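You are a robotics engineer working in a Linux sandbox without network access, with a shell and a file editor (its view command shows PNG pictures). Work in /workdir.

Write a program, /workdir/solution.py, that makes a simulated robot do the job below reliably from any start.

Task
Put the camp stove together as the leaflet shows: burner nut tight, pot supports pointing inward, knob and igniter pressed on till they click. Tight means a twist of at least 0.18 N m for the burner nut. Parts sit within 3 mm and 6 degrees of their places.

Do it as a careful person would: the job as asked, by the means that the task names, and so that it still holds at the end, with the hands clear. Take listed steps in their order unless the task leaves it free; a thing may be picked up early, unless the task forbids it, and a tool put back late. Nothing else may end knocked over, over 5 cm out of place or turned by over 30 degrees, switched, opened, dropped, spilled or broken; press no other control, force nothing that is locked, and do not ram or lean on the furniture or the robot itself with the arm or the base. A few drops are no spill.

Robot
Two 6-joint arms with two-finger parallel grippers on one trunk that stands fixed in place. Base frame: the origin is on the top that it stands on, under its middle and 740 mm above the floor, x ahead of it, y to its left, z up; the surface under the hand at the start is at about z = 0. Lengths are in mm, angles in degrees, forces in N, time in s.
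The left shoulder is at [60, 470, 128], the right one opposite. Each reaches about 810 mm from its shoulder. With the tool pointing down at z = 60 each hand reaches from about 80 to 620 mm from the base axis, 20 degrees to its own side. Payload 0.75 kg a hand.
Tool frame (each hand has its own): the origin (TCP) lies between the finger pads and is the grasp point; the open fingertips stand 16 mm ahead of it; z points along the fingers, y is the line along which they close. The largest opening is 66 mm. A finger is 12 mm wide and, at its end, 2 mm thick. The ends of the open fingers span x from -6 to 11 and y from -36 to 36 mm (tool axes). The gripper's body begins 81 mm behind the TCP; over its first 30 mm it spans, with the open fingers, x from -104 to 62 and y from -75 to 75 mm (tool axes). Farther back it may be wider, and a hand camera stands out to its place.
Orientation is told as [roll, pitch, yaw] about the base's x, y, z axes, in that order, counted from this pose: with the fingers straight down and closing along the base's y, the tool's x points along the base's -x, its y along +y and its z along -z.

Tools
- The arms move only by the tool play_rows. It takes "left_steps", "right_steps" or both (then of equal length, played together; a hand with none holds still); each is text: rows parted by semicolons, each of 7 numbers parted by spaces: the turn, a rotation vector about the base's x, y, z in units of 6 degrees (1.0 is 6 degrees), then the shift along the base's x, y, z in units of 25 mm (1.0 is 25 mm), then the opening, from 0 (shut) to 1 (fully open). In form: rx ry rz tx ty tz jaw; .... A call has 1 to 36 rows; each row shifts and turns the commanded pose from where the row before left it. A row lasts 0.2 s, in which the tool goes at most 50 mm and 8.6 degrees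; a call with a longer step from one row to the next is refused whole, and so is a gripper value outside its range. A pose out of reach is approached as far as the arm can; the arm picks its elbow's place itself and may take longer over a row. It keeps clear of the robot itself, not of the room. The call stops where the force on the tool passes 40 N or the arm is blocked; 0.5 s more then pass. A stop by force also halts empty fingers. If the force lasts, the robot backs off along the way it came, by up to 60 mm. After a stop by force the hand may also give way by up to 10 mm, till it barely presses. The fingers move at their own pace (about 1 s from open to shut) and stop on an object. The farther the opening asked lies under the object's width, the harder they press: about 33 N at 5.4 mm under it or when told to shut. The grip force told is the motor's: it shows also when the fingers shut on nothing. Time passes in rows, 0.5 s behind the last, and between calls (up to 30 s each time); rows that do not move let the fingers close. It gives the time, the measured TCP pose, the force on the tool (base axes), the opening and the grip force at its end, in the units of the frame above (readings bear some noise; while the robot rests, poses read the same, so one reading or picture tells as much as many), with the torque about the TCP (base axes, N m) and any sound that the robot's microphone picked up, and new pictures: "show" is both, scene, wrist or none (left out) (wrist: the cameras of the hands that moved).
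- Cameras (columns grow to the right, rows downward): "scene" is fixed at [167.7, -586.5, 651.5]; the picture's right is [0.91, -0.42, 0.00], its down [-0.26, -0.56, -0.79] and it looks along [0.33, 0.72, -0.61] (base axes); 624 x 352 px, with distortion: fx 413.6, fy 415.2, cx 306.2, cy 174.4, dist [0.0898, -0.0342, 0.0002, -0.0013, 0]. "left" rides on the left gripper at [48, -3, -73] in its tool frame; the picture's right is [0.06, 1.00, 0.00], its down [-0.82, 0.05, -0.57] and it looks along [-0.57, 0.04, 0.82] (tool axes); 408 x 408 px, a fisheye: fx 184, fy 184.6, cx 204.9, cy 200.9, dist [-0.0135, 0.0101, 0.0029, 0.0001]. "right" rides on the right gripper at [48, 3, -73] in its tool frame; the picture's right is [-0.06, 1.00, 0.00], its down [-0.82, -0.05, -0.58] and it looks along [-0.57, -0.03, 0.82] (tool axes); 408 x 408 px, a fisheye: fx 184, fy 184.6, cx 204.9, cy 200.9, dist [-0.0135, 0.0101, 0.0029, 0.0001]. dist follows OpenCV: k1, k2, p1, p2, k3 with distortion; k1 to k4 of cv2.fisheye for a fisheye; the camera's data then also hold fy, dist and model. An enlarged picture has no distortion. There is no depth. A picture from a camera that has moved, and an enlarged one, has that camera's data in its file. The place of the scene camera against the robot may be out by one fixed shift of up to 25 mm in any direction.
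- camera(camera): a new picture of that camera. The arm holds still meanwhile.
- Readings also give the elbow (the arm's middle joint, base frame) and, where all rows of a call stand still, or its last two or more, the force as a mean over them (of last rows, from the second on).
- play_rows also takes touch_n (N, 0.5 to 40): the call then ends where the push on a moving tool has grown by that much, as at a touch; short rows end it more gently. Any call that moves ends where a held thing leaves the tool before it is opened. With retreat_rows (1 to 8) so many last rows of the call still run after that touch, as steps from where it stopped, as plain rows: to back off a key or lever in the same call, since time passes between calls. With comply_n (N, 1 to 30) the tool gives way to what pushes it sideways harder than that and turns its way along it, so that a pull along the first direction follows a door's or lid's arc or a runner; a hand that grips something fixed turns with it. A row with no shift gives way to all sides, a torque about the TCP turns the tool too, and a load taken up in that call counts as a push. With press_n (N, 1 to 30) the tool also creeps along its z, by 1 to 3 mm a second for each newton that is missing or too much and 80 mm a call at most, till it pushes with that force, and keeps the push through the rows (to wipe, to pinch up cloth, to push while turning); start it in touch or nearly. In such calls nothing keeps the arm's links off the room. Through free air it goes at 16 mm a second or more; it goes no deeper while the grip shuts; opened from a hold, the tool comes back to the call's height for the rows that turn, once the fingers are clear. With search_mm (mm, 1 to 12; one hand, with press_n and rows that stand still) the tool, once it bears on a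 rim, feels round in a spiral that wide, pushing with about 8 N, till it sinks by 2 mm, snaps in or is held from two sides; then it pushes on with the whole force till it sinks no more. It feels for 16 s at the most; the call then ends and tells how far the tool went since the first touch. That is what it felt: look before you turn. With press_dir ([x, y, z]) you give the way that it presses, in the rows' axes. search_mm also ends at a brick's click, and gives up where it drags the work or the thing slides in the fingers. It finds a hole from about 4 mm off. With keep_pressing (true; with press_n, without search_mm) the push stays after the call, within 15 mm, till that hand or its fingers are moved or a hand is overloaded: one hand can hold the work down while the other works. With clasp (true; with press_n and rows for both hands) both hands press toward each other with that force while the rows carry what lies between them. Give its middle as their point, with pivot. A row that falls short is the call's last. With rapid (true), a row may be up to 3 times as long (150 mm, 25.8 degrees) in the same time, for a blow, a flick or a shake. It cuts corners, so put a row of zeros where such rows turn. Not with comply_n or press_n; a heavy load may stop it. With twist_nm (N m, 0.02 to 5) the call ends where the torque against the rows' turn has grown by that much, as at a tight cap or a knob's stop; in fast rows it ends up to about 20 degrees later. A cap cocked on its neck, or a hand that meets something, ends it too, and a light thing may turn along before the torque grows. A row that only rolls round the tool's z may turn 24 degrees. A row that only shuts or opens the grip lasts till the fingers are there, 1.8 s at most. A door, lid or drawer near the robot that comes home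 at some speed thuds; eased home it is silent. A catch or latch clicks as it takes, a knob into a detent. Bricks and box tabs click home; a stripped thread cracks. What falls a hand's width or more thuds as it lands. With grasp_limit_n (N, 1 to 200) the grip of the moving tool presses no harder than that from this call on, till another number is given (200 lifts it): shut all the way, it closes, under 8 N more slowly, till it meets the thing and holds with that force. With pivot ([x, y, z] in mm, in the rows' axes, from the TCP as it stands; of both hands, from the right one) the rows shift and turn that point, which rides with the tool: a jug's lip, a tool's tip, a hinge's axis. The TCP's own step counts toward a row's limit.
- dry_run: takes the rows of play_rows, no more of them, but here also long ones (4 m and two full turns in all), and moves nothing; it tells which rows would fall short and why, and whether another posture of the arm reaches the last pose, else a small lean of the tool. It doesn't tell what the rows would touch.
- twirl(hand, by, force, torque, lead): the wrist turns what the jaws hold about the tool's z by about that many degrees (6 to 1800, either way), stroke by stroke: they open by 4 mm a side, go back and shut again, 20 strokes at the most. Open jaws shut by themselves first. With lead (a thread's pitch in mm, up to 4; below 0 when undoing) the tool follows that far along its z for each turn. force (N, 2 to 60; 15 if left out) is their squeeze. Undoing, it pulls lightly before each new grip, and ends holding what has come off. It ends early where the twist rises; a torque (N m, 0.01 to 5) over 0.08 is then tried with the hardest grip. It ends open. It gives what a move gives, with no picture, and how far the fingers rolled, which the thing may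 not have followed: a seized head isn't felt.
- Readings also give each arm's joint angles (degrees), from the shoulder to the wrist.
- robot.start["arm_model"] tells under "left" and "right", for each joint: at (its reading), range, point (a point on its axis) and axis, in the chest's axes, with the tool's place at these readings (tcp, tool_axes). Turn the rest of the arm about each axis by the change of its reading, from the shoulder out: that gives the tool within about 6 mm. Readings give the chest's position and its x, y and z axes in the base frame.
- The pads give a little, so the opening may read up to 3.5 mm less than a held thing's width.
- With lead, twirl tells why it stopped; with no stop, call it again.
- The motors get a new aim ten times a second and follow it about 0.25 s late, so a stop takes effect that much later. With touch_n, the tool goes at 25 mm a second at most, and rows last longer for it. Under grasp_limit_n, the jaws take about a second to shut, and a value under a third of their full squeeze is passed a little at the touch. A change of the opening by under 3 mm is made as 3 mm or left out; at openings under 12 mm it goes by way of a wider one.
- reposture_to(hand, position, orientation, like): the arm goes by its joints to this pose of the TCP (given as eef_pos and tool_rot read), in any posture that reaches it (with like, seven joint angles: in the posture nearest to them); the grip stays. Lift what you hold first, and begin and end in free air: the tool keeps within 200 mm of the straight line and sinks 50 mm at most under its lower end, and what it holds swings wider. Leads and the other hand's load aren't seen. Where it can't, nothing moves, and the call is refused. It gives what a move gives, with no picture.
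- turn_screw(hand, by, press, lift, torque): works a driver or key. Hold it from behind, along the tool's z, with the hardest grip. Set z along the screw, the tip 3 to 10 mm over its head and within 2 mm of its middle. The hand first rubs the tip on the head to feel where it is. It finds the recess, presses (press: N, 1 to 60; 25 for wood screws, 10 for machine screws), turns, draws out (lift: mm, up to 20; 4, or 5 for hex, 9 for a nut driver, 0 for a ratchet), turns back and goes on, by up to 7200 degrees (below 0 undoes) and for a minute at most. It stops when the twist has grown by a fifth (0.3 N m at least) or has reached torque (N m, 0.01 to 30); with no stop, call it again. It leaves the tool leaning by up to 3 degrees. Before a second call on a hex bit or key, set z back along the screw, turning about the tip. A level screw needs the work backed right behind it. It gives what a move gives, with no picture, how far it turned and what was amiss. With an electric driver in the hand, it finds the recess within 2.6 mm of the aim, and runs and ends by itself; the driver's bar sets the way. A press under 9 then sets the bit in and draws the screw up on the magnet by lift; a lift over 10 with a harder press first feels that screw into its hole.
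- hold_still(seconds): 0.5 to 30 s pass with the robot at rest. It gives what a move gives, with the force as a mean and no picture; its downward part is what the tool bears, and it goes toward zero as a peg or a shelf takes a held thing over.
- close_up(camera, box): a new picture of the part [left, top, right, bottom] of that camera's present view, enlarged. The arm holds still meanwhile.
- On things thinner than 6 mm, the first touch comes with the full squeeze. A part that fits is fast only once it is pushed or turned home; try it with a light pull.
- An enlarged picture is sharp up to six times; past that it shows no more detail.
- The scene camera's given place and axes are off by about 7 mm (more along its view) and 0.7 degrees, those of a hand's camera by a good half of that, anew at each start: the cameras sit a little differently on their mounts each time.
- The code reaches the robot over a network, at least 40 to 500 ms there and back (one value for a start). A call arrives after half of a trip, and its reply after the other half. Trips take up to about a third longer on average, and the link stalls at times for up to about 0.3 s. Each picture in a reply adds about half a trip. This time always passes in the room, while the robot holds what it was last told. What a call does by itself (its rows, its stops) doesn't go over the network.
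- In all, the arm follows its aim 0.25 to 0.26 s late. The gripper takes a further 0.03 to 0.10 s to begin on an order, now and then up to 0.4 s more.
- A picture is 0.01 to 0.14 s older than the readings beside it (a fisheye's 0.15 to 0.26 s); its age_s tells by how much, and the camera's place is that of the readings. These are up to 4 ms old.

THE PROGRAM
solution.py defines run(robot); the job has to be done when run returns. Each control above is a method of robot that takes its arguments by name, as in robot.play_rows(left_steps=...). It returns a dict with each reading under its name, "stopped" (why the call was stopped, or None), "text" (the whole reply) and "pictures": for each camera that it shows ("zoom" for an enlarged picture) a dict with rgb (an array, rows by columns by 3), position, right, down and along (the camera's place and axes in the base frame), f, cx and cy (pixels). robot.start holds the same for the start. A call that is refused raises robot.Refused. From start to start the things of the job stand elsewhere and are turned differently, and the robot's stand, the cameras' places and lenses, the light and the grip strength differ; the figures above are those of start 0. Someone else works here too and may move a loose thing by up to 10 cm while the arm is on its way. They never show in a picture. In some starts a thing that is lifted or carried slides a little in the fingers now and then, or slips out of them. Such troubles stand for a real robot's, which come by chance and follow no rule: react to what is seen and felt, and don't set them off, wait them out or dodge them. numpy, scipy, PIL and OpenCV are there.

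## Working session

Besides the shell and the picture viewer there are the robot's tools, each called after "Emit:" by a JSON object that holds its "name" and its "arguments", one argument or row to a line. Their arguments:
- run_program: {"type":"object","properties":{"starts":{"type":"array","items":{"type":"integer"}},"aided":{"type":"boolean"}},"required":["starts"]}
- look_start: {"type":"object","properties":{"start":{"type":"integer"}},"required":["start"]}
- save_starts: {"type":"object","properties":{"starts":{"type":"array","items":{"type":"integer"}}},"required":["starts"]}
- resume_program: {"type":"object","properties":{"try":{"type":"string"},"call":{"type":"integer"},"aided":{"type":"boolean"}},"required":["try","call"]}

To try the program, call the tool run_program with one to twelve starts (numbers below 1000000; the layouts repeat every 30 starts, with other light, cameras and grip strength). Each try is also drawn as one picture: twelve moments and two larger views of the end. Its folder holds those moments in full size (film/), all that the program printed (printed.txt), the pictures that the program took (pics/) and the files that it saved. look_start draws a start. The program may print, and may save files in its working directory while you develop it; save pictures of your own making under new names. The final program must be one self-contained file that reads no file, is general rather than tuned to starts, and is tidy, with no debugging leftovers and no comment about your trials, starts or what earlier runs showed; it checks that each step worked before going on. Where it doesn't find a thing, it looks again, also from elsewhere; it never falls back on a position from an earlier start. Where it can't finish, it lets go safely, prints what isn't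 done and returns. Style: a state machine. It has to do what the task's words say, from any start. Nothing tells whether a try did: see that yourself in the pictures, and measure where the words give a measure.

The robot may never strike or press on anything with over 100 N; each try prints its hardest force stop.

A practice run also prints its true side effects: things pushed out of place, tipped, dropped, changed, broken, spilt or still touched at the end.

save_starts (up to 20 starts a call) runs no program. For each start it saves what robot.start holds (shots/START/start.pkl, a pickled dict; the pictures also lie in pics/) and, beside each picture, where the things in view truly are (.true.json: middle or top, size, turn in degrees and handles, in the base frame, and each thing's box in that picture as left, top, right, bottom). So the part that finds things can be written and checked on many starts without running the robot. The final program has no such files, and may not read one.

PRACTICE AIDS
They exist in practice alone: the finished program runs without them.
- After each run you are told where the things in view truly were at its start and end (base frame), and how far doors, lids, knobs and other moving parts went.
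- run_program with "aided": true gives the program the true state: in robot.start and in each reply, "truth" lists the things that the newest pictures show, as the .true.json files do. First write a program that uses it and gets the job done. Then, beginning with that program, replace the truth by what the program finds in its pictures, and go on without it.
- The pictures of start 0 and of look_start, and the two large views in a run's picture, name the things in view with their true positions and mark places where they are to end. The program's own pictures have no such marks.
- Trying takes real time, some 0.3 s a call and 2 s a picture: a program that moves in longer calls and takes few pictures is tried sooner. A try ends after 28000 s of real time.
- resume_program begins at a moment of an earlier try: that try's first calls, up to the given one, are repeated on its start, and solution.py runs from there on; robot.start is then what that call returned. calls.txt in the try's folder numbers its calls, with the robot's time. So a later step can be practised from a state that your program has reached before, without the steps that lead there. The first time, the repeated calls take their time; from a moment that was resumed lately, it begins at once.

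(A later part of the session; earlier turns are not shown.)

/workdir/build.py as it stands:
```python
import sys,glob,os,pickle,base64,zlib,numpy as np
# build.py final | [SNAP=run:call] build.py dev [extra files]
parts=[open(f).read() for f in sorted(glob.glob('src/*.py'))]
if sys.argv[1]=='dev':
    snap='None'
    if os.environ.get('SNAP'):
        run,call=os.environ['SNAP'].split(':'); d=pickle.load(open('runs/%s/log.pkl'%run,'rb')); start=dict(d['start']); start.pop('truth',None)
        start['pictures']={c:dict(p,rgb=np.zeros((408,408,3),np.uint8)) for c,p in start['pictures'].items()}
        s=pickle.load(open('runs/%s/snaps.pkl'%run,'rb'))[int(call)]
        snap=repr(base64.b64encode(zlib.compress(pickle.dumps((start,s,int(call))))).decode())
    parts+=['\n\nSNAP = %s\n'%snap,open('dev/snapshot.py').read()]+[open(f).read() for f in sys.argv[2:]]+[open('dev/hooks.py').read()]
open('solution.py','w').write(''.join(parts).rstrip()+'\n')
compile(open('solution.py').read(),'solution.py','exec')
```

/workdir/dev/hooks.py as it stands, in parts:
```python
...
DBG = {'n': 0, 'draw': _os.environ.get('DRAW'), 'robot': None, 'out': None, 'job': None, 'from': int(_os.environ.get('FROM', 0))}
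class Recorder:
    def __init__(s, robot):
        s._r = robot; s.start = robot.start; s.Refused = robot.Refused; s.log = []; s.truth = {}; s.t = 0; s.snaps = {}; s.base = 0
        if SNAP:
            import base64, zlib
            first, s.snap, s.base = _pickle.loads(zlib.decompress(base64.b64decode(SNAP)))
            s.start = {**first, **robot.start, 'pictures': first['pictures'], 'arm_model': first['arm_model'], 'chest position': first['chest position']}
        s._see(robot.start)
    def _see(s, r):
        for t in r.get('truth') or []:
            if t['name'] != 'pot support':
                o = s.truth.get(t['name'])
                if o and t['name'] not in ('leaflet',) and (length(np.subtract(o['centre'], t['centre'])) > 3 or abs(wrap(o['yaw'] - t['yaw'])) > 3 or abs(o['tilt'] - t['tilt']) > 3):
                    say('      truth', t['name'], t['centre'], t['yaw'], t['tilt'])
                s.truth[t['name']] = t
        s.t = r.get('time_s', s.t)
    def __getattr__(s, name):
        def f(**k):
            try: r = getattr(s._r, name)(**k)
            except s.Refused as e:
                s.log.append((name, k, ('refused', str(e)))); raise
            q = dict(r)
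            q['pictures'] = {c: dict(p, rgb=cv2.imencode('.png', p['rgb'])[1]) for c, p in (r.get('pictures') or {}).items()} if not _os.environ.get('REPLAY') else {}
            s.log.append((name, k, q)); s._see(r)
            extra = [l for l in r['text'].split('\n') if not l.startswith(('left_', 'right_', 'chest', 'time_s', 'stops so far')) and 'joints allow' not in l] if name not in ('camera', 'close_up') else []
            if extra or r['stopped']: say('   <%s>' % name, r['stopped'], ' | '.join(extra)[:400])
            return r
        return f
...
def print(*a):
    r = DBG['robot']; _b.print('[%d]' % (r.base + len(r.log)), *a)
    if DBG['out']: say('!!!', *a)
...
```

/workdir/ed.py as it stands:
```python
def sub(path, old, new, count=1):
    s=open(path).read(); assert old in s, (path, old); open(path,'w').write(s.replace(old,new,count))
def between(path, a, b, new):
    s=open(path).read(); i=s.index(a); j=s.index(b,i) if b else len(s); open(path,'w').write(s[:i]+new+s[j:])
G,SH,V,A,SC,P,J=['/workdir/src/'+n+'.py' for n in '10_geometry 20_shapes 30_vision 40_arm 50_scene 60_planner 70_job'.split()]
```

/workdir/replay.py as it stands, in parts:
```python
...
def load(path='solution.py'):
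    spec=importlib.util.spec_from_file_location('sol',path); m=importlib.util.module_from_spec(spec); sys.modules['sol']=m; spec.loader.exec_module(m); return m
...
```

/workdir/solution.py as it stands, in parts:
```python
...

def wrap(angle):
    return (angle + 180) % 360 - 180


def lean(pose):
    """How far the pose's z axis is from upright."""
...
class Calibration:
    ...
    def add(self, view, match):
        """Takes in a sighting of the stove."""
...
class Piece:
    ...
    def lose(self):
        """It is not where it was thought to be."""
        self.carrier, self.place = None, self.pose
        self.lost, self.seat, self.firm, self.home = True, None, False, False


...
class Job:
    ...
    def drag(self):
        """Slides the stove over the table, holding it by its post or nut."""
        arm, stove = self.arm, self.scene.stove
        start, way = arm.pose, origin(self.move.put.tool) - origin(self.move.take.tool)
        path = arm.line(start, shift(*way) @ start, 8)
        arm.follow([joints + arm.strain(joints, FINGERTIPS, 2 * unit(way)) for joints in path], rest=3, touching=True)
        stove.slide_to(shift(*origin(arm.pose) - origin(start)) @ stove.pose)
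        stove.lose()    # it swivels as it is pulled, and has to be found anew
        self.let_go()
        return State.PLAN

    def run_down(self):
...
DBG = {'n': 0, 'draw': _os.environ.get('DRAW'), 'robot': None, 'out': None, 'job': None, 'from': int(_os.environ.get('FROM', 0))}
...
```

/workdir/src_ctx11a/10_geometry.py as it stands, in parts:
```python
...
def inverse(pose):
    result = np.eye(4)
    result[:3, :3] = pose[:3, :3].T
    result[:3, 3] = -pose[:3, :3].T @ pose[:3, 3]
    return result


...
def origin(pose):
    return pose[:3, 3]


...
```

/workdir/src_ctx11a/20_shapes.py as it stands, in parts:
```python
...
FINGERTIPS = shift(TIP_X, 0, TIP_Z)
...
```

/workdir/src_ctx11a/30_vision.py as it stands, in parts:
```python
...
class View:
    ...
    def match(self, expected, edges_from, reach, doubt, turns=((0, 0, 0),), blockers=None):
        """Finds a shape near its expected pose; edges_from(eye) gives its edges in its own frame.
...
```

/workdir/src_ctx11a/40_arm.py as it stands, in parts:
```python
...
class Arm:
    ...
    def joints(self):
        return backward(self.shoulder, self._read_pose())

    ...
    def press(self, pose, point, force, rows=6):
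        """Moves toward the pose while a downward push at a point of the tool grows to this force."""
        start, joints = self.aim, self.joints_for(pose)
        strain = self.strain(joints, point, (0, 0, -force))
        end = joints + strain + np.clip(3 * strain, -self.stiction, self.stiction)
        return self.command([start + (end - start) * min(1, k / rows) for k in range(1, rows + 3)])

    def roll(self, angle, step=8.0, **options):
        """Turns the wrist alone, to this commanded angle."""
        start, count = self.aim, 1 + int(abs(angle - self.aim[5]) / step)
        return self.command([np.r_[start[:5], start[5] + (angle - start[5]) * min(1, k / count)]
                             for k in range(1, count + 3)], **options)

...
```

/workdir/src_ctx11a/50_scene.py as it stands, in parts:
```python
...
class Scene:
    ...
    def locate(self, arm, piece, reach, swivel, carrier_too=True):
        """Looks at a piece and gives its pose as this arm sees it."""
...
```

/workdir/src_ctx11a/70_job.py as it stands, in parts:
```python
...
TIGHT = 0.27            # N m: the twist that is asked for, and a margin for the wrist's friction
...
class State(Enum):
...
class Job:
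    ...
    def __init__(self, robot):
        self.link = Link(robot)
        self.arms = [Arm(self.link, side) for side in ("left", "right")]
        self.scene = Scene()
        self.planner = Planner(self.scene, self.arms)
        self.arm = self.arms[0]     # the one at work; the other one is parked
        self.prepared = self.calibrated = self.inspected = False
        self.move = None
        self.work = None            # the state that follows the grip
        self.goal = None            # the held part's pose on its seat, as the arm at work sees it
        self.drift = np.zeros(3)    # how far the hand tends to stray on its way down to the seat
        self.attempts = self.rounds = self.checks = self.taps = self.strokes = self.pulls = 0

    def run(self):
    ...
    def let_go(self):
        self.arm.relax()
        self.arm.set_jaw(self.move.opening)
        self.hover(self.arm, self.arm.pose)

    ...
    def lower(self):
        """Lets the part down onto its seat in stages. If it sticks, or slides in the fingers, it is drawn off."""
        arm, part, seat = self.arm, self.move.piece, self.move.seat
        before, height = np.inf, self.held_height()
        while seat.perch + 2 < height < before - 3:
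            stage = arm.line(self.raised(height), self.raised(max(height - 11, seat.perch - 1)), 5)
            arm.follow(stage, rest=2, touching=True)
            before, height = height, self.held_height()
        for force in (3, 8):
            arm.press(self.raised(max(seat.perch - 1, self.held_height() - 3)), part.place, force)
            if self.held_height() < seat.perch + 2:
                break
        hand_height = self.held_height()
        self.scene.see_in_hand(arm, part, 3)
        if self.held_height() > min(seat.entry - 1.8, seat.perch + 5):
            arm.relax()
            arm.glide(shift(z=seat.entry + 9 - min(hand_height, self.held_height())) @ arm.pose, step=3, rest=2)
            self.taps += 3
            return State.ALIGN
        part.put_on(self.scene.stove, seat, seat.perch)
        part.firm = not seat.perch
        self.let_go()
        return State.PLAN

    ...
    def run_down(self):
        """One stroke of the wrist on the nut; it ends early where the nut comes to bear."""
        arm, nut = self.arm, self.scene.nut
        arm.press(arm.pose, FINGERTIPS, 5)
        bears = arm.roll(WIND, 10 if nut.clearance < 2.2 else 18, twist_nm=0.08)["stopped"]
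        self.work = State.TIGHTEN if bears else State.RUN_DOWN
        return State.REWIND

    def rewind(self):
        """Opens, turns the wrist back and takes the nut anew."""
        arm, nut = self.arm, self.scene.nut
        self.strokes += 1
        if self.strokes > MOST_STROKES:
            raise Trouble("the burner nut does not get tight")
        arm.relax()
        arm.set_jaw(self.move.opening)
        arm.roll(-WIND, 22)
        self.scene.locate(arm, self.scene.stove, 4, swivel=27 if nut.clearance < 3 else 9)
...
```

```bash
cd /workdir && cat > t/p4.py <<'E'
import pickle,numpy as np,os,re
run=os.environ['RUN']; a,b=map(int,os.environ['R'].split())
d=pickle.load(open('runs/%s/log.pkl'%run,'rb'))
say={}
for l in open('runs/%s/say.txt'%run):
    m=re.match(r'\[(\d+) \d+s\]\s+((roll|press|jaw).*)',l)
    if m: say[int(m[1])]=m[2]
for i in range(a,b):
    n,k,r=d['log'][i]
    if i+1 in say:
        t={x['name']:x for x in r.get('truth') or []}
        g=lambda n:t[n]['yaw'] if n in t else None
        s='right' if 'right_steps' in k else 'left'
        print(i+1,'nut',g('burner nut'),'base',g('camp stove base'),'disc',g('flame disc'),'grip',r.get(s+'_grasp_force'),say[i+1][:90])
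print([ (x['name'],{k:v for k,v in x.items() if k not in('name','box')}) for x in r['truth'] if x['name']=='burner nut'])
E
RUN=034_start134 R="315 466" python3 - < t/p4.py
```

```text
316 nut 144.0 base -78.0 disc 52.0 grip 26.0 jaw 0 F [ 1.1 11.   0. ] tw 0.002 w 24.5
317 nut 144.0 base -78.0 disc 52.0 grip 25.9 press 5 [-1.9  3.9 80.1] F [0.5 2.2 8.9] tw -0.059 w 24.5
318 nut -148.0 base -78.0 disc 52.0 grip 26.2 roll 150 at 149.2 [-3.9 -0.1 77.8] F [ 0.7  6.7 10.1] tw 0.069 w 23.8
326 nut -147.0 base -78.0 disc 52.0 grip 26.2 jaw 0 F [-0.2 -6.5  1.1] tw 0.040 w 24.8
327 nut -147.0 base -78.0 disc 52.0 grip 26.2 press 5 [-1.9  3.3 79.2] F [-2.1 -6.8  9.6] tw -0.050 w 24.8
328 nut 129.0 base -78.0 disc 51.0 grip 26.1 roll 150 at -53.8 [ 4.5  1.9 77.1] F [1.4 8.  5.7] tw -0.100 w 23.8
336 nut 129.0 base -78.0 disc 52.0 grip 25.9 jaw 0 F [ 1.2  4.8 -1.1] tw -0.001 w 24.8
337 nut 129.0 base -78.0 disc 52.0 grip 25.9 press 11 [ 0.6 -0.6 79. ] F [ 2.1  8.7 16.7] tw 0.071 w 24.8
338 nut 125.0 base -78.0 disc 51.0 grip 25.8 roll -146 at -146.8 [ 0.5 -0.8 78.7] F [ 1.7  7.9 15.8] tw 0.141 w 24.8
339 nut 121.0 base -78.0 disc 51.0 grip 26.1 roll -141 at -142.0 [ 0.5 -1.  78.1] F [ 1.4  8.  16. ] tw 0.181 w 24.8
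340 nut 121.0 base -78.0 disc 51.0 grip 25.5 roll -136 at -136.9 [ 0.8 -1.7 76.4] F [ 1.8  6.  12.2] tw 0.101 w 25.2
341 nut 121.0 base -78.0 disc 51.0 grip 26.1 roll -131 at -131.8 [ 1.1 -2.1 75.9] F [ 2.8  9.5 13.1] tw 0.120 w 24.8
342 nut 121.0 base -78.0 disc 51.0 grip 25.8 roll -126 at -126.0 [ 0.8 -3.4 75.5] F [ 1.   6.6 11.6] tw -0.020 w 24.5
343 nut 121.0 base -78.0 disc 51.0 grip 26.1 roll -121 at -121.5 [ 0.4 -4.6 75.2] F [ 0.8  5.3 10.6] tw 0.080 w 24.1
344 nut 121.0 base -78.0 disc 51.0 grip 26.0 roll -116 at -117.1 [ 0.4 -5.4 74.8] F [0.5 5.1 9.2] tw 0.190 w 23.8
351 nut 121.0 base -78.0 disc 51.0 grip 25.8 jaw 0 F [-1.6 -8.   0. ] tw 0.050 w 24.1
352 nut 121.0 base -78.0 disc 50.0 grip 26.2 press 13 [ 0.6 -0.3 78.6] F [ 2.3  7.3 18.6] tw 0.120 w 24.1
353 nut 118.0 base -78.0 disc 50.0 grip 26.3 roll -146 at -147.3 [ 0.6 -0.5 78.1] F [ 0.8  0.  15.6] tw 0.200 w 24.1
354 nut 115.0 base -78.0 disc 50.0 grip 25.9 roll -142 at -143.8 [ 0.8 -0.5 78. ] F [-0.6 -2.6 14.4] tw 0.230 w 24.1
355 nut 114.0 base -78.0 disc 49.0 grip 26.2 roll -140 at -141.5 [ 0.9 -0.9 75.7] F [-0.7 -3.  12.9] tw 0.200 w 24.1
356 nut 114.0 base -78.0 disc 49.0 grip 26.3 roll -137 at -138.4 [ 1.  -1.2 74.7] F [ 2.5  5.5 14.7] tw 0.270 w 24.5
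364 nut 114.0 base -78.0 disc 49.0 grip 25.9 jaw 0 F [-2.8 -9.8  0. ] tw -0.061 w 24.1
365 nut 114.0 base -78.0 disc 49.0 grip 25.6 press 15 [-0.   0.6 77.3] F [ 1.9  6.9 20.8] tw -0.080 w 24.1
366 nut 114.0 base -78.0 disc 49.0 grip 26.2 roll -145 at -145.7 [ 0.4  0.2 75.8] F [ 0.9  5.  17.7] tw 0.180 w 24.1
367 nut 112.0 base -78.0 disc 48.0 grip 25.6 roll -140 at -141.3 [ 0.4 -0.1 74.6] F [ 1.4  5.  18.8] tw 0.221 w 24.1
368 nut 110.0 base -78.0 disc 47.0 grip 26.2 roll -138 at -139.6 [ 0.4 -0.2 74.6] F [ 1.9  5.7 17.7] tw 0.310 w 24.1
375 nut 110.0 base -78.0 disc 47.0 grip 25.7 jaw 0 F [ 3.8 10.3  1.3] tw -0.041 w 24.5
376 nut 110.0 base -78.0 disc 47.0 grip 26.1 press 17 [ 0.9 -1.  74.5] F [ 1.5  7.2 20.4] tw -0.011 w 24.5
377 nut 110.0 base -78.0 disc 47.0 grip 25.8 roll -145 at -145.6 [ 1.2 -1.8 74.4] F [ 1.8  5.8 21. ] tw 0.109 w 24.1
378 nut 107.0 base -78.0 disc 46.0 grip 26.5 roll -140 at -141.2 [ 1.  -2.1 74.5] F [ 0.9  4.9 20.5] tw 0.190 w 23.8
379 nut 105.0 base -78.0 disc 45.0 grip 25.9 roll -136 at -137.1 [ 1.  -2.3 74.5] F [-0.9 -3.9 15.6] tw 0.224 w 23.8
380 nut 103.0 base -78.0 disc 45.0 grip 26.1 roll -133 at -135.0 [ 1.3 -2.5 74.5] F [ 2.4  7.7 19.8] tw 0.220 w 23.8
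381 nut 101.0 base -78.0 disc 44.0 grip 26.4 roll -131 at -132.4 [ 1.2 -2.6 74.5] F [-1.6 -4.5 15.5] tw 0.214 w 23.8
382 nut 98.0 base -78.0 disc 43.0 grip 26.0 roll -128 at -129.6 [ 1.1 -2.7 74.5] F [-1.8 -3.3 16.1] tw 0.194 w 23.8
383 nut 96.0 base -78.0 disc 42.0 grip 26.1 roll -124 at -126.2 [ 0.9 -2.9 74.4] F [ 0.3  4.4 17.6] tw 0.270 w 24.1
384 nut 95.0 base -78.0 disc 42.0 grip 25.9 roll -122 at -123.9 [ 0.9 -3.2 74.4] F [ 0.5  2.6 15.3] tw 0.261 w 24.1
385 nut 93.0 base -78.0 disc 41.0 grip 26.2 roll -120 at -122.4 [ 0.8 -3.1 74.4] F [-0.8 -2.  16.5] tw 0.312 w 24.1
395 nut 93.0 base -78.0 disc 40.0 grip 26.2 jaw 0 F [-1.6 -4.3  2.2] tw 0.040 w 24.8
396 nut 93.0 base -78.0 disc 40.0 grip 26.5 press 17 [ 1.4 -1.8 74.4] F [ 3.1  9.8 20.8] tw 0.111 w 24.8
397 nut 90.0 base -78.0 disc 40.0 grip 26.0 roll -145 at -146.3 [ 1.4 -2.1 74.3] F [ 1.9  7.6 18.7] tw 0.261 w 24.8
398 nut 89.0 base -78.0 disc 39.0 grip 26.1 roll -143 at -144.1 [ 1.2 -2.4 74.5] F [ 0.6  1.1 16. ] tw 0.201 w 24.8
399 nut 88.0 base -78.0 disc 38.0 grip 26.0 roll -140 at -140.6 [ 1.4 -3.  74.6] F [ 1.6  8.3 18.2] tw 0.241 w 25.2
400 nut 88.0 base -78.0 disc 38.0 grip 25.3 roll -138 at -138.8 [ 1.5 -3.3 74.7] F [ 2.1  4.8 17.3] tw 0.191 w 25.2
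401 nut 87.0 base -78.0 disc 37.0 grip 25.9 roll -134 at -134.8 [ 1.7 -3.7 74.5] F [ 1.   4.6 17.8] tw 0.161 w 25.2
402 nut 87.0 base -78.0 disc 37.0 grip 26.1 roll -129 at -128.8 [ 1.4 -5.6 74.6] F [-1.4 -0.7 15.4] tw 0.031 w 24.1
403 nut 87.0 base -78.0 disc 37.0 grip 25.8 roll -124 at -124.2 [ 1.  -6.4 74.7] F [-1.  -0.3 16.1] tw 0.112 w 23.8
404 nut 86.0 base -78.0 disc 37.0 grip 25.9 roll -119 at -119.9 [ 0.7 -7.2 74.6] F [ 0.2  2.2 16.8] tw 0.215 w 23.8
405 nut 86.0 base -78.0 disc 36.0 grip 26.4 roll -116 at -117.1 [ 0.5 -7.6 74.6] F [ 0.5  6.9 17.1] tw 0.242 w 23.8
413 nut 86.0 base -78.0 disc 36.0 grip 25.7 jaw 0 F [ 2.6  8.5 -0.6] tw 0.020 w 24.1
414 nut 86.0 base -78.0 disc 36.0 grip 26.1 press 17 [ 0.6  0.3 77.1] F [ 0.1  0.6 14.9] tw 0.081 w 24.1
415 nut 86.0 base -78.0 disc 36.0 grip 26.0 roll -145 at -146.9 [ 0.9 -0.4 75. ] F [ 1.   3.8 15.9] tw 0.200 w 24.5
416 nut 83.0 base -78.0 disc 35.0 grip 25.7 roll -142 at -143.5 [ 0.7 -0.4 74.3] F [ 0.1  0.7 14.4] tw 0.200 w 24.5
417 nut 79.0 base -78.0 disc 34.0 grip 26.0 roll -138 at -140.0 [ 0.7 -0.5 74.3] F [ 0.1  0.5 11.6] tw 0.241 w 24.5
418 nut 77.0 base -78.0 disc 33.0 grip 26.1 roll -136 at -138.3 [ 0.7 -0.5 74.3] F [ 2.1  7.7 13.2] tw 0.230 w 24.5
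419 nut 75.0 base -78.0 disc 32.0 grip 25.7 roll -134 at -136.1 [ 0.7 -0.6 74.3] F [ 1.2  4.5 12.2] tw 0.210 w 24.5
420 nut 74.0 base -78.0 disc 31.0 grip 25.7 roll -131 at -133.0 [ 0.9 -1.1 74.4] F [ 0.  -1.  12.7] tw 0.251 w 24.8
421 nut 73.0 base -78.0 disc 30.0 grip 26.1 roll -129 at -131.0 [ 0.9 -1.3 74.4] F [ 0.2 -1.7 13.8] tw 0.260 w 24.8
422 nut 72.0 base -78.0 disc 29.0 grip 26.3 roll -127 at -128.9 [ 0.9 -1.3 74.3] F [ 2.6 10.3 17.1] tw 0.291 w 24.8
431 nut 72.0 base -78.0 disc 29.0 grip 25.9 jaw 0 F [ 1.   4.5 -1.4] tw 0.020 w 24.8
432 nut 72.0 base -78.0 disc 29.0 grip 26.6 press 17 [ 0.5 -0.4 74.3] F [ 1.7  6.1 18.1] tw -0.050 w 24.5
433 nut 72.0 base -78.0 disc 29.0 grip 26.2 roll -145 at -145.2 [ 0.9 -1.3 74.2] F [ 0.7  4.3 19.2] tw 0.051 w 24.1
434 nut 72.0 base -78.0 disc 29.0 grip 26.0 roll -140 at -140.7 [ 1.  -1.9 74.5] F [ 2.2  4.5 18.8] tw 0.120 w 23.8
435 nut 69.0 base -78.0 disc 28.0 grip 26.0 roll -135 at -136.7 [ 1.  -2.2 74.5] F [ 1.3  4.2 19.7] tw 0.281 w 23.8
449 nut 69.0 base -78.0 disc 27.0 grip 26.1 jaw 0 F [-0.2  3.   3.3] tw 0.021 w 24.8
450 nut 69.0 base -78.0 disc 27.0 grip 26.0 press 5 [ 3.9 -1.1 79.3] F [ 0.5  1.9 11.4] tw 0.020 w 24.8
451 nut 69.0 base -78.0 disc 27.0 grip 26.0 roll 150 at -138.6 [ 3.3 -1.6 77.5] F [ 0.4  2.  -1.4] tw -0.160 w 24.1
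459 nut 69.0 base -78.0 disc 28.0 grip 26.0 jaw 0 F [ 2.4 -8.8  0.2] tw -0.038 w 24.8
460 nut 69.0 base -78.0 disc 28.0 grip 26.3 press 11 [ 0.2  0.4 81. ] F [ 0.7 -3.6 14.3] tw 0.030 w 24.8
461 nut 69.0 base -78.0 disc 28.0 grip 25.9 roll -145 at -144.8 [-0.3  0.6 79.4] F [ 0.1 -1.3 12. ] tw -0.051 w 24.1
462 nut 69.0 base -78.0 disc 28.0 grip 26.1 roll -140 at -140.6 [-0.7  1.  78.5] F [ 2.2 -6.4 13.1] tw 0.050 w 24.1
463 nut 69.0 base -78.0 disc 28.0 grip 25.9 roll -135 at -137.1 [-1.2  1.3 78.2] F [ 1.5 -6.  11.9] tw 0.280 w 24.1
[('burner nut', {'centre': [189.0, 53.0, 81.0], 'size': [26.0, 25.0, 12.0], 'yaw': 69.0, 'tilt': 0, 'foot_top_z': [75.0, 87.0]})]
```

```bash
cd /workdir && cat > t/p5.py <<'E'
import pickle,numpy as np,os,re,glob
for run in sorted(glob.glob('runs/034_*')+glob.glob('runs/028_*')):
    d=pickle.load(open(run+'/log.pkl','rb'))
    state=None; out=[]; y0=None; last=None; g=0
    for l in open(run+'/say.txt'):
        m=re.match(r'\[(\d+) \d+s\] ([A-Z_]+)$',l)
        if m: state=m[2]
        m=re.match(r'\[(\d+) \d+s\]\s+(roll|press) .*\[ *\S+ +\S+ +(\S+) *\] F .* tw (\S+)',l)
        if m and state=='TIGHTEN':
            r=d['log'][int(m[1])-1][2]; t={x['name']:x for x in r.get('truth') or []}
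            if 'burner nut' not in t or 'camp stove base' not in t: continue
            y=t['burner nut']['yaw']-t['camp stove base']['yaw']
            if y0 is None: y0=y; g=max(r.get('left_grasp_force',0),r.get('right_grasp_force',0))
            out.append(('|' if m[2]=='press' else '')+'%d:%.2f%s'%((y0-y+180)%360-180,float(m[4]),'*' if float(m[3])<76.3 else ''))
    print(run[5:],'g%d'%g,' '.join(out))
E
python3 - < t/p5.py
```

```text
028_start100 g33 |0:-0.03 0:-0.08 2:0.14 6:0.16 10:0.16 14:0.27
028_start103 g33 |0:-0.02 0:0.05 0:-0.01 0:-0.10 0:0.20 1:0.27 3:0.26 4:0.32
028_start90 g29 |0:0.08 3:0.11 4:0.09 4:0.05* 4:-0.05* 4:0.16* 8:0.15* 12:0.28* |12:0.17 16:0.30
028_start91 g32 |0:0.03 0:-0.02 0:-0.06 1:0.21 2:0.23 4:0.23 5:0.28
028_start92 g32 |0:0.06 4:0.10 9:0.20 12:0.19 13:0.15 14:0.11 14:0.02 14:0.23* |14:0.05 18:0.27 19:0.28
028_start93 g32 |0:0.05 1:0.23 2:0.16 2:0.09 2:0.03 2:-0.04 2:0.20 3:0.27 3:0.29
028_start94 g33 |0:-0.02 0:0.06 1:0.12 4:0.17 8:0.27 9:0.31
028_start95 g32 |0:-0.01 4:0.20 7:0.24 9:0.31
028_start96 g33 |0:0.06 4:0.18 8:0.21 10:0.23 11:0.19 11:0.17 11:0.10 11:-0.04 11:0.13 |18:-0.10 18:0.03 19:0.33
028_start97 g33 |0:-0.01 0:0.15 0:0.13 0:-0.01 0:0.19 2:0.33
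028_start98 g24 |0:-0.01 3:0.18 6:0.25 8:0.30
028_start99 g0 
034_start120 g29 |0:0.09 0:0.18 1:0.09* 1:0.09* 1:0.04* 1:0.11* 3:0.19* 6:0.20* |6:0.21 6:0.21 7:0.23 7:0.18* 7:0.14* 10:0.13* 11:0.20* 12:0.19* 12:0.11* 12:0.14* |12:-0.02 12:0.25 12:0.34
034_start121 g32 |0:-0.01 0:0.11 0:0.04 0:0.13 0:0.28
034_start122 g32 |0:0.04 3:0.10 3:0.02 3:-0.06 3:0.11 8:0.16 11:0.20 15:0.23 |15:0.19 18:0.30
034_start123 g33 |0:-0.01 -1:-0.06 0:0.11 2:0.23 4:0.27 6:0.26 7:0.32
034_start124 g31 |0:0.08 4:0.14 7:0.20 7:0.16 8:0.12 8:0.09 8:-0.02* 8:0.13* |13:-0.06 13:0.13 14:0.32*
034_start125 g33 |0:-0.09 1:0.10 4:0.22 6:0.27
034_start126 g26 |0:-0.03 0:0.04 0:0.20 2:0.22 4:0.31
034_start127 g28 |0:-0.04 0:0.18 2:0.24 3:0.30
034_start128 g33 |0:-0.00 0:-0.04 -1:0.01 3:0.05 8:0.06 13:0.12 17:0.13 22:0.16 |22:0.02 26:0.19 29:0.24 30:0.23 32:0.26 33:0.30
034_start132 g33 |0:0.03 4:0.17 9:0.20 12:0.24 13:0.30
034_start133 g25 |0:0.02 1:0.10* 1:0.05* 1:0.07* 1:-0.05* 1:0.11* 5:0.19* 7:0.23* |7:0.11 7:0.17 8:0.19* 8:0.17* 8:0.08* 8:0.07* 8:0.01* 11:0.19* |11:0.01 11:0.27
034_start134 g25 |0:0.07 4:0.14 8:0.18 8:0.10 8:0.12* 8:-0.02* 8:0.08* 8:0.19* |8:0.12 11:0.20 14:0.23 15:0.20* 15:0.27* |15:-0.08 15:0.18* 17:0.22* 19:0.31* |19:-0.01* 19:0.11* 22:0.19* 24:0.22* 26:0.22* 28:0.21* 31:0.19* 33:0.27* 34:0.26* 36:0.31* |36:0.11* 39:0.26* 40:0.20* 41:0.24* 41:0.19* 42:0.16* 42:0.03* 42:0.11* 43:0.21* 43:0.24* |43:0.08 43:0.20* 46:0.20* 50:0.24* 52:0.23* 54:0.21* 55:0.25* 56:0.26* 57:0.29* |57:-0.05* 57:0.05* 57:0.12* 60:0.28* |60:0.03 60:-0.05 60:0.05 60:0.28
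```

```bash
cd /workdir && python3 - <<'E'
from ed import *
s=open(J).read()
a=s.index("        arm, nut = self.arm, self.scene.nut\n        arm.press(arm.pose, FINGERTIPS, min(11")
b=s.index("        self.let_go()\n        self.scene.locate(arm, self.scene.stove, 6, swivel=27)")
s=s[:a]+'''        arm, nut = self.arm, self.scene.nut

        def on_disc():      # fingers that have slid down rub there, and the twist reads too high
            return origin(inverse(self.goal) @ arm.pose @ FINGERTIPS)[2] < 1.3

        arm.press(arm.pose, FINGERTIPS, self.bearing_down)
        farthest = arm.joints[5] + 32
        while arm.twist < TIGHT and arm.aim[5] < farthest and not on_disc():
            arm.roll(arm.aim[5] + np.clip((TIGHT - arm.twist) / 0.02, 2, 5))
        nut.firm = arm.twist >= TIGHT and not on_disc()
        if not nut.firm:
            self.bearing_down = np.clip(self.bearing_down + (-2 if on_disc() else 2), 7, 17)
            self.work = State.TIGHTEN if on_disc() or arm.twist > TIGHT / 2 else State.RUN_DOWN
            return State.REWIND
'''+s[b:]
s=s.replace("self.taps = self.strokes = self.pulls = 0\n        self.drift","self.taps = self.strokes = 0\n        self.drift")
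s=s.replace("        self.attempts = self.rounds = self.checks = self.taps = self.strokes = self.pulls = 0\n","        self.bearing_down = 11.0    # N, while the nut is pulled tight\n        self.attempts = self.rounds = self.checks = self.taps = self.strokes = 0\n")
open(J,'w').write(s)
E
grep -n "pulls" src/*; cat > dev/x7.py <<'E'


def STOP(job):
    return job.scene.nut.home
E
for s in 133 120; do grep -E "PLAN RUN" runs/034_start$s/say.txt | cut -c1-100; done; SNAP=034_start134:243 python3 build.py dev dev/x7.py && echo built
```

```text
[250 452s] PLAN RUN_DOWN burner nut seat right t0 [181. -99. 101.] q[ 101.   -5.   69. -149.] c0.0 -
[267 473s] PLAN RUN_DOWN burner nut seat left t0 [274. -26. 101.] q[  53.   -1.   84. -149.] c0.0 ->
built
```

Emit:
{"name": "resume_program", "arguments": {
  "try": "034_start134",
  "call": 243,
  "aided": true
}}

```text
start 134: the program ran to its end; ended at 592 s after 119 calls; force stops 0; side effects: none; picture: runs/035_start134/film.png
truly, at the start (base frame, mm): camp stove base middle [210.0, 95.0, 43.0], turned -73.0 degrees; brass air collar middle [533.0, 144.0, 9.0], turned -86.0 degrees; wind guard middle [493.0, 405.0, 7.0], turned -117.0 degrees; copper burner head middle [387.0, 252.0, 12.0], turned -47.0 degrees; flame disc middle [459.0, 154.0, 5.0], turned 80.0 degrees; pot support middle [329.0, -152.0, 43.0], turned 63.0 degrees; pot support middle [299.0, -213.0, 43.0], turned -117.0 degrees; pot support middle [387.0, -181.0, 43.0], turned 63.0 degrees; pot support middle [357.0, -242.0, 43.0], turned -117.0 degrees; burner nut middle [597.0, -1.0, 6.0], turned 116.0 degrees; red gas knob middle [547.0, 265.0, 10.0], turned -115.0 degrees; push igniter middle [370.0, -44.0,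 10.0], turned 111.0 degrees; slotted wooden block middle [372.0, -212.0, 10.0], turned -117.0 degrees; leaflet middle [733.0, 24.0, 133.0], turned -89.0 degrees
truly, at the end (base frame, mm): camp stove base middle [167.0, 47.0, 43.0], turned -78.0 degrees; brass air collar middle [190.0, 51.0, 31.0], turned -127.0 degrees; wind guard middle [190.0, 52.0, 46.0], turned -176.0 degrees; copper burner head middle [190.0, 52.0, 54.0], turned -87.0 degrees; flame disc middle [190.0, 52.0, 70.0], turned 68.0 degrees; pot support middle [329.0, -152.0, 43.0], turned 63.0 degrees; pot support middle [299.0, -213.0, 43.0], turned -117.0 degrees; pot support middle [387.0, -181.0, 43.0], turned 63.0 degrees; pot support middle [357.0, -242.0, 43.0], turned -117.0 degrees; burner nut middle [189.0, 51.0, 81.0], turned 129.0 degrees; red gas knob middle [547.0, 265.0, 10.0], turned -115.0 degrees; push igniter middle [370.0, -44.0, 10.0], turned 111.0 degrees; slotted wooden block middle [372.0, -212.0, 10.0], turned -117.0 degrees
[362] Not done: pot support, pot support, pot support, pot support, igniter, gas knob.
cpu 9 s, 119 calls
```

```bash
cd /workdir && RUN=035_start134 R="60 118" python3 - <<'E'
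import pickle,numpy as np,os,re
run='035_start134'
d=pickle.load(open('runs/%s/log.pkl'%run,'rb')); base=d['base']
for l in open('runs/%s/say.txt'%run):
    m=re.match(r'\[(\d+) \d+s\]\s+((roll|press).*)',l)
    if m and int(m[1])>305:
        r=d['log'][int(m[1])-1-base][2]; t={x['name']:x for x in r.get('truth') or []}
        g=lambda n:t[n]['yaw'] if n in t else None
        print(m[1],'nut',g('burner nut'),'base',g('camp stove base'),m[2][:90])
E
SNAP=034_start133:250 python3 build.py dev dev/x7.py && echo built
```

```text
309 nut 151.0 base -78.0 press 5 [-1.6  3.3 78.1] F [-0.7 -3.8  6.5] tw -0.019 w 23.8
310 nut -148.0 base -78.0 roll 150 at 149.7 [-3.3 -0.  76.6] F [ 2.5 10.3 11.6] tw 0.028 w 23.8
320 nut -146.0 base -78.0 press 5 [-1.2  2.3 77.1] F [-0.3 -4.3  3.4] tw -0.010 w 24.8
321 nut 143.0 base -78.0 roll 150 at -69.5 [ 1.9  1.1 76.5] F [1.9 8.3 5.5] tw -0.058 w 24.1
331 nut 144.0 base -78.0 press 11.0 [ 1.4 -1.4 80.8] F [ 1.5  7.1 14.5] tw 0.001 w 24.8
332 nut 144.0 base -78.0 roll -146 at -145.7 [ 1.8 -1.9 79.4] F [ 2.1  7.7 12.5] tw -0.020 w 24.1
333 nut 144.0 base -78.0 roll -141 at -141.1 [ 1.7 -3.  78.3] F [ 2.2  9.3 13.9] tw 0.090 w 23.8
334 nut 141.0 base -78.0 roll -136 at -136.6 [ 1.6 -3.3 78.2] F [ 0.   6.5 12.9] tw 0.160 w 23.8
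335 nut 138.0 base -78.0 roll -131 at -132.0 [ 1.4 -3.3 77.9] F [ 1.3  8.5 12.3] tw 0.240 w 23.8
336 nut 136.0 base -78.0 roll -129 at -130.0 [ 1.4 -3.4 77.7] F [ 1.5 10.9 14. ] tw 0.190 w 23.8
337 nut 165.0 base -78.0 roll -125 at -125.3 [ 1.4 -4.4 76.6] F [-0.5  6.6 10.1] tw 0.070 w 23.8
338 nut 160.0 base -78.0 roll -120 at -120.6 [ 1.  -4.4 76.7] F [0.2 6.1 9.9] tw 0.140 w 23.8
339 nut 155.0 base -78.0 roll -115 at -115.8 [ 0.8 -4.6 76.6] F [-0.8  2.8  7.6] tw 0.159 w 23.8
348 nut 155.0 base -78.0 press 13.0 [ 0.5 -0.4 79.1] F [ 2.2  6.3 18.4] tw 0.040 w 24.1
349 nut 151.0 base -78.0 roll -145 at -146.3 [ 0.6 -0.9 78.3] F [ 0.1 -1.2 15.7] tw 0.110 w 24.1
350 nut 145.0 base -78.0 roll -140 at -141.4 [ 0.5 -0.9 78. ] F [-0.4 -3.5 15.3] tw 0.110 w 24.1
351 nut 141.0 base -78.0 roll -135 at -136.4 [ 0.6 -0.8 77.8] F [ 0.   0.7 15.8] tw 0.120 w 24.1
352 nut 136.0 base -78.0 roll -130 at -131.7 [ 0.5 -0.8 77.5] F [-0.4 -0.3 14.5] tw 0.170 w 24.1
353 nut 133.0 base -78.0 roll -125 at -127.2 [ 0.5 -0.9 77.4] F [ 0.1  1.2 14.7] tw 0.249 w 24.1
354 nut 131.0 base -78.0 roll -123 at -125.4 [ 0.6 -1.  77.2] F [-0.7 -1.6 14.6] tw 0.239 w 24.1
355 nut 129.0 base -78.0 roll -121 at -123.2 [ 0.5 -1.  77.2] F [ 0.7  1.7 14.1] tw 0.289 w 24.1
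built
```

Emit:
{"name": "resume_program", "arguments": {
  "try": "034_start133",
  "call": 250,
  "aided": true
}}

```text
start 133: the program ran to its end; ended at 739 s after 157 calls; force stops 0; side effects: none; picture: runs/036_start133/film.png
truly, at the start (base frame, mm): camp stove base middle [451.0, 7.0, 43.0], turned -162.0 degrees; brass air collar middle [296.0, -91.0, 9.0], turned -132.0 degrees; wind guard middle [284.0, 110.0, 7.0], turned -17.0 degrees; copper burner head middle [186.0, 136.0, 12.0], turned -172.0 degrees; flame disc middle [484.0, 225.0, 5.0], turned 49.0 degrees; pot support middle [286.0, -265.0, 43.0], turned 94.0 degrees; pot support middle [291.0, -333.0, 43.0], turned -86.0 degrees; pot support middle [351.0, -261.0, 43.0], turned 94.0 degrees; pot support middle [356.0, -328.0, 43.0], turned -86.0 degrees; burner nut middle [567.0, 175.0, 6.0], turned 92.0 degrees; red gas knob middle [268.0, 266.0, 10.0], turned -131.0 degrees; push igniter middle [500.0, -210.0, 10.0], turned -65.0 degrees; slotted wooden block middle [353.0, -294.0, 10.0], turned -86.0 degrees; leaflet middle [711.0, 9.0, 133.0], turned -91.0 degrees
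truly, at the end (base frame, mm): camp stove base middle [194.0, -85.0, 43.0], turned 143.0 degrees; brass air collar middle [179.0, -103.0, 31.0], turned 177.0 degrees; wind guard middle [179.0, -103.0, 46.0], turned -38.0 degrees; copper burner head middle [180.0, -103.0, 54.0], turned 171.0 degrees; flame disc middle [180.0, -103.0, 70.0], turned 2.0 degrees; pot support middle [286.0, -265.0, 43.0], turned 94.0 degrees; pot support middle [291.0, -333.0, 43.0], turned -86.0 degrees; pot support middle [351.0, -261.0, 43.0], turned 94.0 degrees; pot support middle [356.0, -328.0, 43.0], turned -86.0 degrees; burner nut middle [180.0, -103.0, 81.0], turned 4.0 degrees; red gas knob middle [268.0, 266.0, 10.0], turned -131.0 degrees; push igniter middle [500.0, -210.0, 10.0], turned -65.0 degrees; slotted wooden block middle [353.0, -294.0, 10.0], turned -86.0 degrees
[407] Not done: pot support, pot support, pot support, pot support, igniter, gas knob.
cpu 8 s, 157 calls
```

```bash
cd /workdir; grep -l "PLAN DRAG burner nut" runs/02[3-9]*/say.txt runs/03*/say.txt; grep -c "PLAN DRAG" runs/034*/say.txt; cat > t/p6.py <<'E'
import pickle,numpy as np,os,re,glob
for run in sorted(glob.glob('runs/036_*')+glob.glob('runs/034_*')+glob.glob('runs/028_*')):
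    d=pickle.load(open(run+'/log.pkl','rb')); base=d.get('base',0)
    state=None; last=None; seq=[]
    for l in open(run+'/say.txt'):
        m=re.match(r'\[(\d+) \d+s\] ([A-Z_]+)$',l)
        if m: state=m[2]
        m=re.match(r'\[(\d+) \d+s\]\s+(roll|press) .*\[ *\S+ +\S+ +(\S+) *\] F .* tw (\S+)',l)
        if m and state=='TIGHTEN': last=int(m[1])-1-base; seq.append((last,m[2],m[4],m[3]))
    if last is None: continue
    def rel(i):
        t={x['name']:x for x in d['log'][i][2].get('truth') or []}
        return (t['burner nut']['yaw']-t['camp stove base']['yaw'])%360 if 'burner nut' in t and 'camp stove base' in t else None
    ys=[y for y in map(rel,range(last,len(d['log']))) if y is not None]
    print(run[5:],'at accept',ys[0],'later',min(ys),max(ys),'end',ys[-1])
    if '036' in run: print([(i+base+1,w,t,z,rel(i)) for i,w,t,z in seq])
E
python3 - < t/p6.py
```

```text
runs/034_start120/say.txt:1
runs/034_start121/say.txt:1
runs/034_start122/say.txt:0
runs/034_start123/say.txt:1
runs/034_start124/say.txt:1
runs/034_start125/say.txt:1
runs/034_start126/say.txt:0
runs/034_start127/say.txt:0
runs/034_start128/say.txt:1
runs/034_start132/say.txt:0
runs/034_start133/say.txt:1
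runs/034_start134/say.txt:1
028_start100 at accept 27.0 later 27.0 27.0 end 27.0
028_start103 at accept 232.0 later 232.0 232.0 end 232.0
028_start90 at accept 116.0 later 116.0 116.0 end 116.0
028_start91 at accept 80.0 later 80.0 80.0 end 80.0
028_start92 at accept 317.0 later 317.0 317.0 end 317.0
028_start93 at accept 249.0 later 248.0 249.0 end 249.0
028_start94 at accept 344.0 later 344.0 345.0 end 345.0
028_start95 at accept 267.0 later 267.0 268.0 end 268.0
028_start96 at accept 84.0 later 84.0 84.0 end 84.0
028_start97 at accept 278.0 later 277.0 278.0 end 277.0
028_start98 at accept 63.0 later 63.0 63.0 end 63.0
034_start120 at accept 107.0 later 107.0 107.0 end 107.0
034_start121 at accept 44.0 later 44.0 44.0 end 44.0
034_start122 at accept 320.0 later 320.0 320.0 end 320.0
034_start123 at accept 274.0 later 274.0 274.0 end 274.0
034_start124 at accept 3.0 later 3.0 3.0 end 3.0
034_start125 at accept 291.0 later 291.0 291.0 end 291.0
034_start126 at accept 108.0 later 108.0 108.0 end 108.0
034_start127 at accept 290.0 later 290.0 290.0 end 290.0
034_start128 at accept 54.0 later 53.0 54.0 end 53.0
034_start132 at accept 295.0 later 295.0 295.0 end 295.0
034_start133 at accept 227.0 later 226.0 227.0 end 226.0
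034_start134 at accept 147.0 later 147.0 147.0 end 147.0
036_start133 at accept 221.0 later 221.0 221.0 end 221.0
[(339, 'press', '-0.040', '79.3', 261.0), (340, 'roll', '0.050', '79.1', 257.0), (341, 'roll', '0.040', '78.5', 253.0), (342, 'roll', '0.070', '78.3', 248.0), (343, 'roll', '0.132', '78.2', 243.0), (344, 'roll', '0.130', '78.1', 239.0), (345, 'roll', '0.171', '78.', 235.0), (346, 'roll', '0.260', '78.1', 231.0), (354, 'press', '0.110', '75.6', 230.0), (355, 'roll', '0.210', '74.5', 230.0), (356, 'roll', '0.190', '74.3', 229.0), (357, 'roll', '0.161', '73.5', 229.0), (358, 'roll', '0.110', '73.2', 226.0), (368, 'press', '-0.010', '78.', 226.0), (369, 'roll', '0.260', '77.', 225.0), (370, 'roll', '0.240', '76.9', 225.0), (371, 'roll', '0.190', '76.6', 224.0), (372, 'roll', '0.231', '75.7', 224.0), (373, 'roll', '0.220', '75.3', 224.0), (374, 'roll', '0.161', '74.8', 223.0), (375, 'roll', '0.110', '74.8', 223.0), (376, 'roll', '0.090', '74.1', 223.0), (377, 'roll', '0.031', '74.2', 223.0), (397, 'press', '-0.040', '78.4', 221.0), (398, 'roll', '0.002', '77.', 221.0), (399, 'roll', '0.210', '76.5', 221.0), (400, 'roll', '0.320', '76.2', 221.0)]
```

```bash
cd /workdir && python3 - <<'E'
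from ed import *
sub(J,"""        stove.lose()    # it swivels as it is pulled, and has to be found anew
""","""        stove.lose()    # it swivels as it is pulled, and has to be found anew
        if not any(support.seat for support in self.scene.supports):
            self.scene.nut.firm = self.scene.nut.home = False   # as a handle, it may have come loose
""")
E
cp -r src src_ctx11b; python3 build.py final && python3 - <<'E'
import ast,re
s=open('solution.py').read(); t=ast.parse(s)
print(len(s.splitlines()),'lines; long:',[i+1 for i,l in enumerate(s.splitlines()) if len(l)>120],'trailing:',[i+1 for i,l in enumerate(s.splitlines()) if l!=l.rstrip()])
names=set()
for n in ast.walk(t):
    if isinstance(n,(ast.FunctionDef,ast.ClassDef)): names.add(n.name)
    elif isinstance(n,ast.Name) and isinstance(n.ctx,ast.Store): names.add(n.id)
    elif isinstance(n,ast.Attribute) and isinstance(n.ctx,ast.Store): names.add(n.attr)
    elif isinstance(n,ast.alias): names.add(n.asname or n.name)
    elif isinstance(n,ast.arg): names.add(n.arg)
print('used once:',[n for n in sorted(names) if len(re.findall(r'\b%s\b'%n,s))<2])
for f in ast.walk(t):
    if isinstance(f,ast.FunctionDef):
        loads={n.id for n in ast.walk(f) if isinstance(n,ast.Name) and isinstance(n.ctx,ast.Load)}
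        un=[n.id for n in ast.walk(f) if isinstance(n,ast.Name) and isinstance(n.ctx,ast.Store) and n.id not in loads and n.id!='_']+[a.arg for a in f.args.args if a.arg not in loads and a.arg!='self']
        if un: print(f.name,un)
print(re.findall(r'.*(?:truth|open\(|pickle|say\(|DBG|trial|debug).*',s))
E
md5sum solution.py
```

```text
2149 lines; long: [] trailing: []
used once: ['align', 'approach', 'calibrate', 'check', 'finish', 'lift', 'plan', 'prepare', 'recover', 'rewind', 'run_down', 'survey', 'tap', 'tighten', 'wrap']
edges ['eye']
_burdens ['total', 'total']
[]
7e7e406db1630893af4073f32dd5af45  solution.py
```

```bash
cd /workdir && python3 - <<'E'
from ed import *
sub(G,'''def wrap(angle):
    return (angle + 180) % 360 - 180


''','')
s=open('dev/hooks.py').read()
open('dev/hooks.py','w').write(s.replace("class Recorder:","def wrap(angle): return (angle + 180) % 360 - 180\nclass Recorder:",1))
E
python3 build.py final && grep -c "wrap" solution.py; python3 -c "import solution; print('imports fine')"; rm -rf __pycache__/solution*; cp -r src src_ctx11c; cp solution.py final_v1.py; md5sum solution.py
```

```text
0
imports fine
cb1d9894bc3957e7f5384793f0806e2a  solution.py
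```

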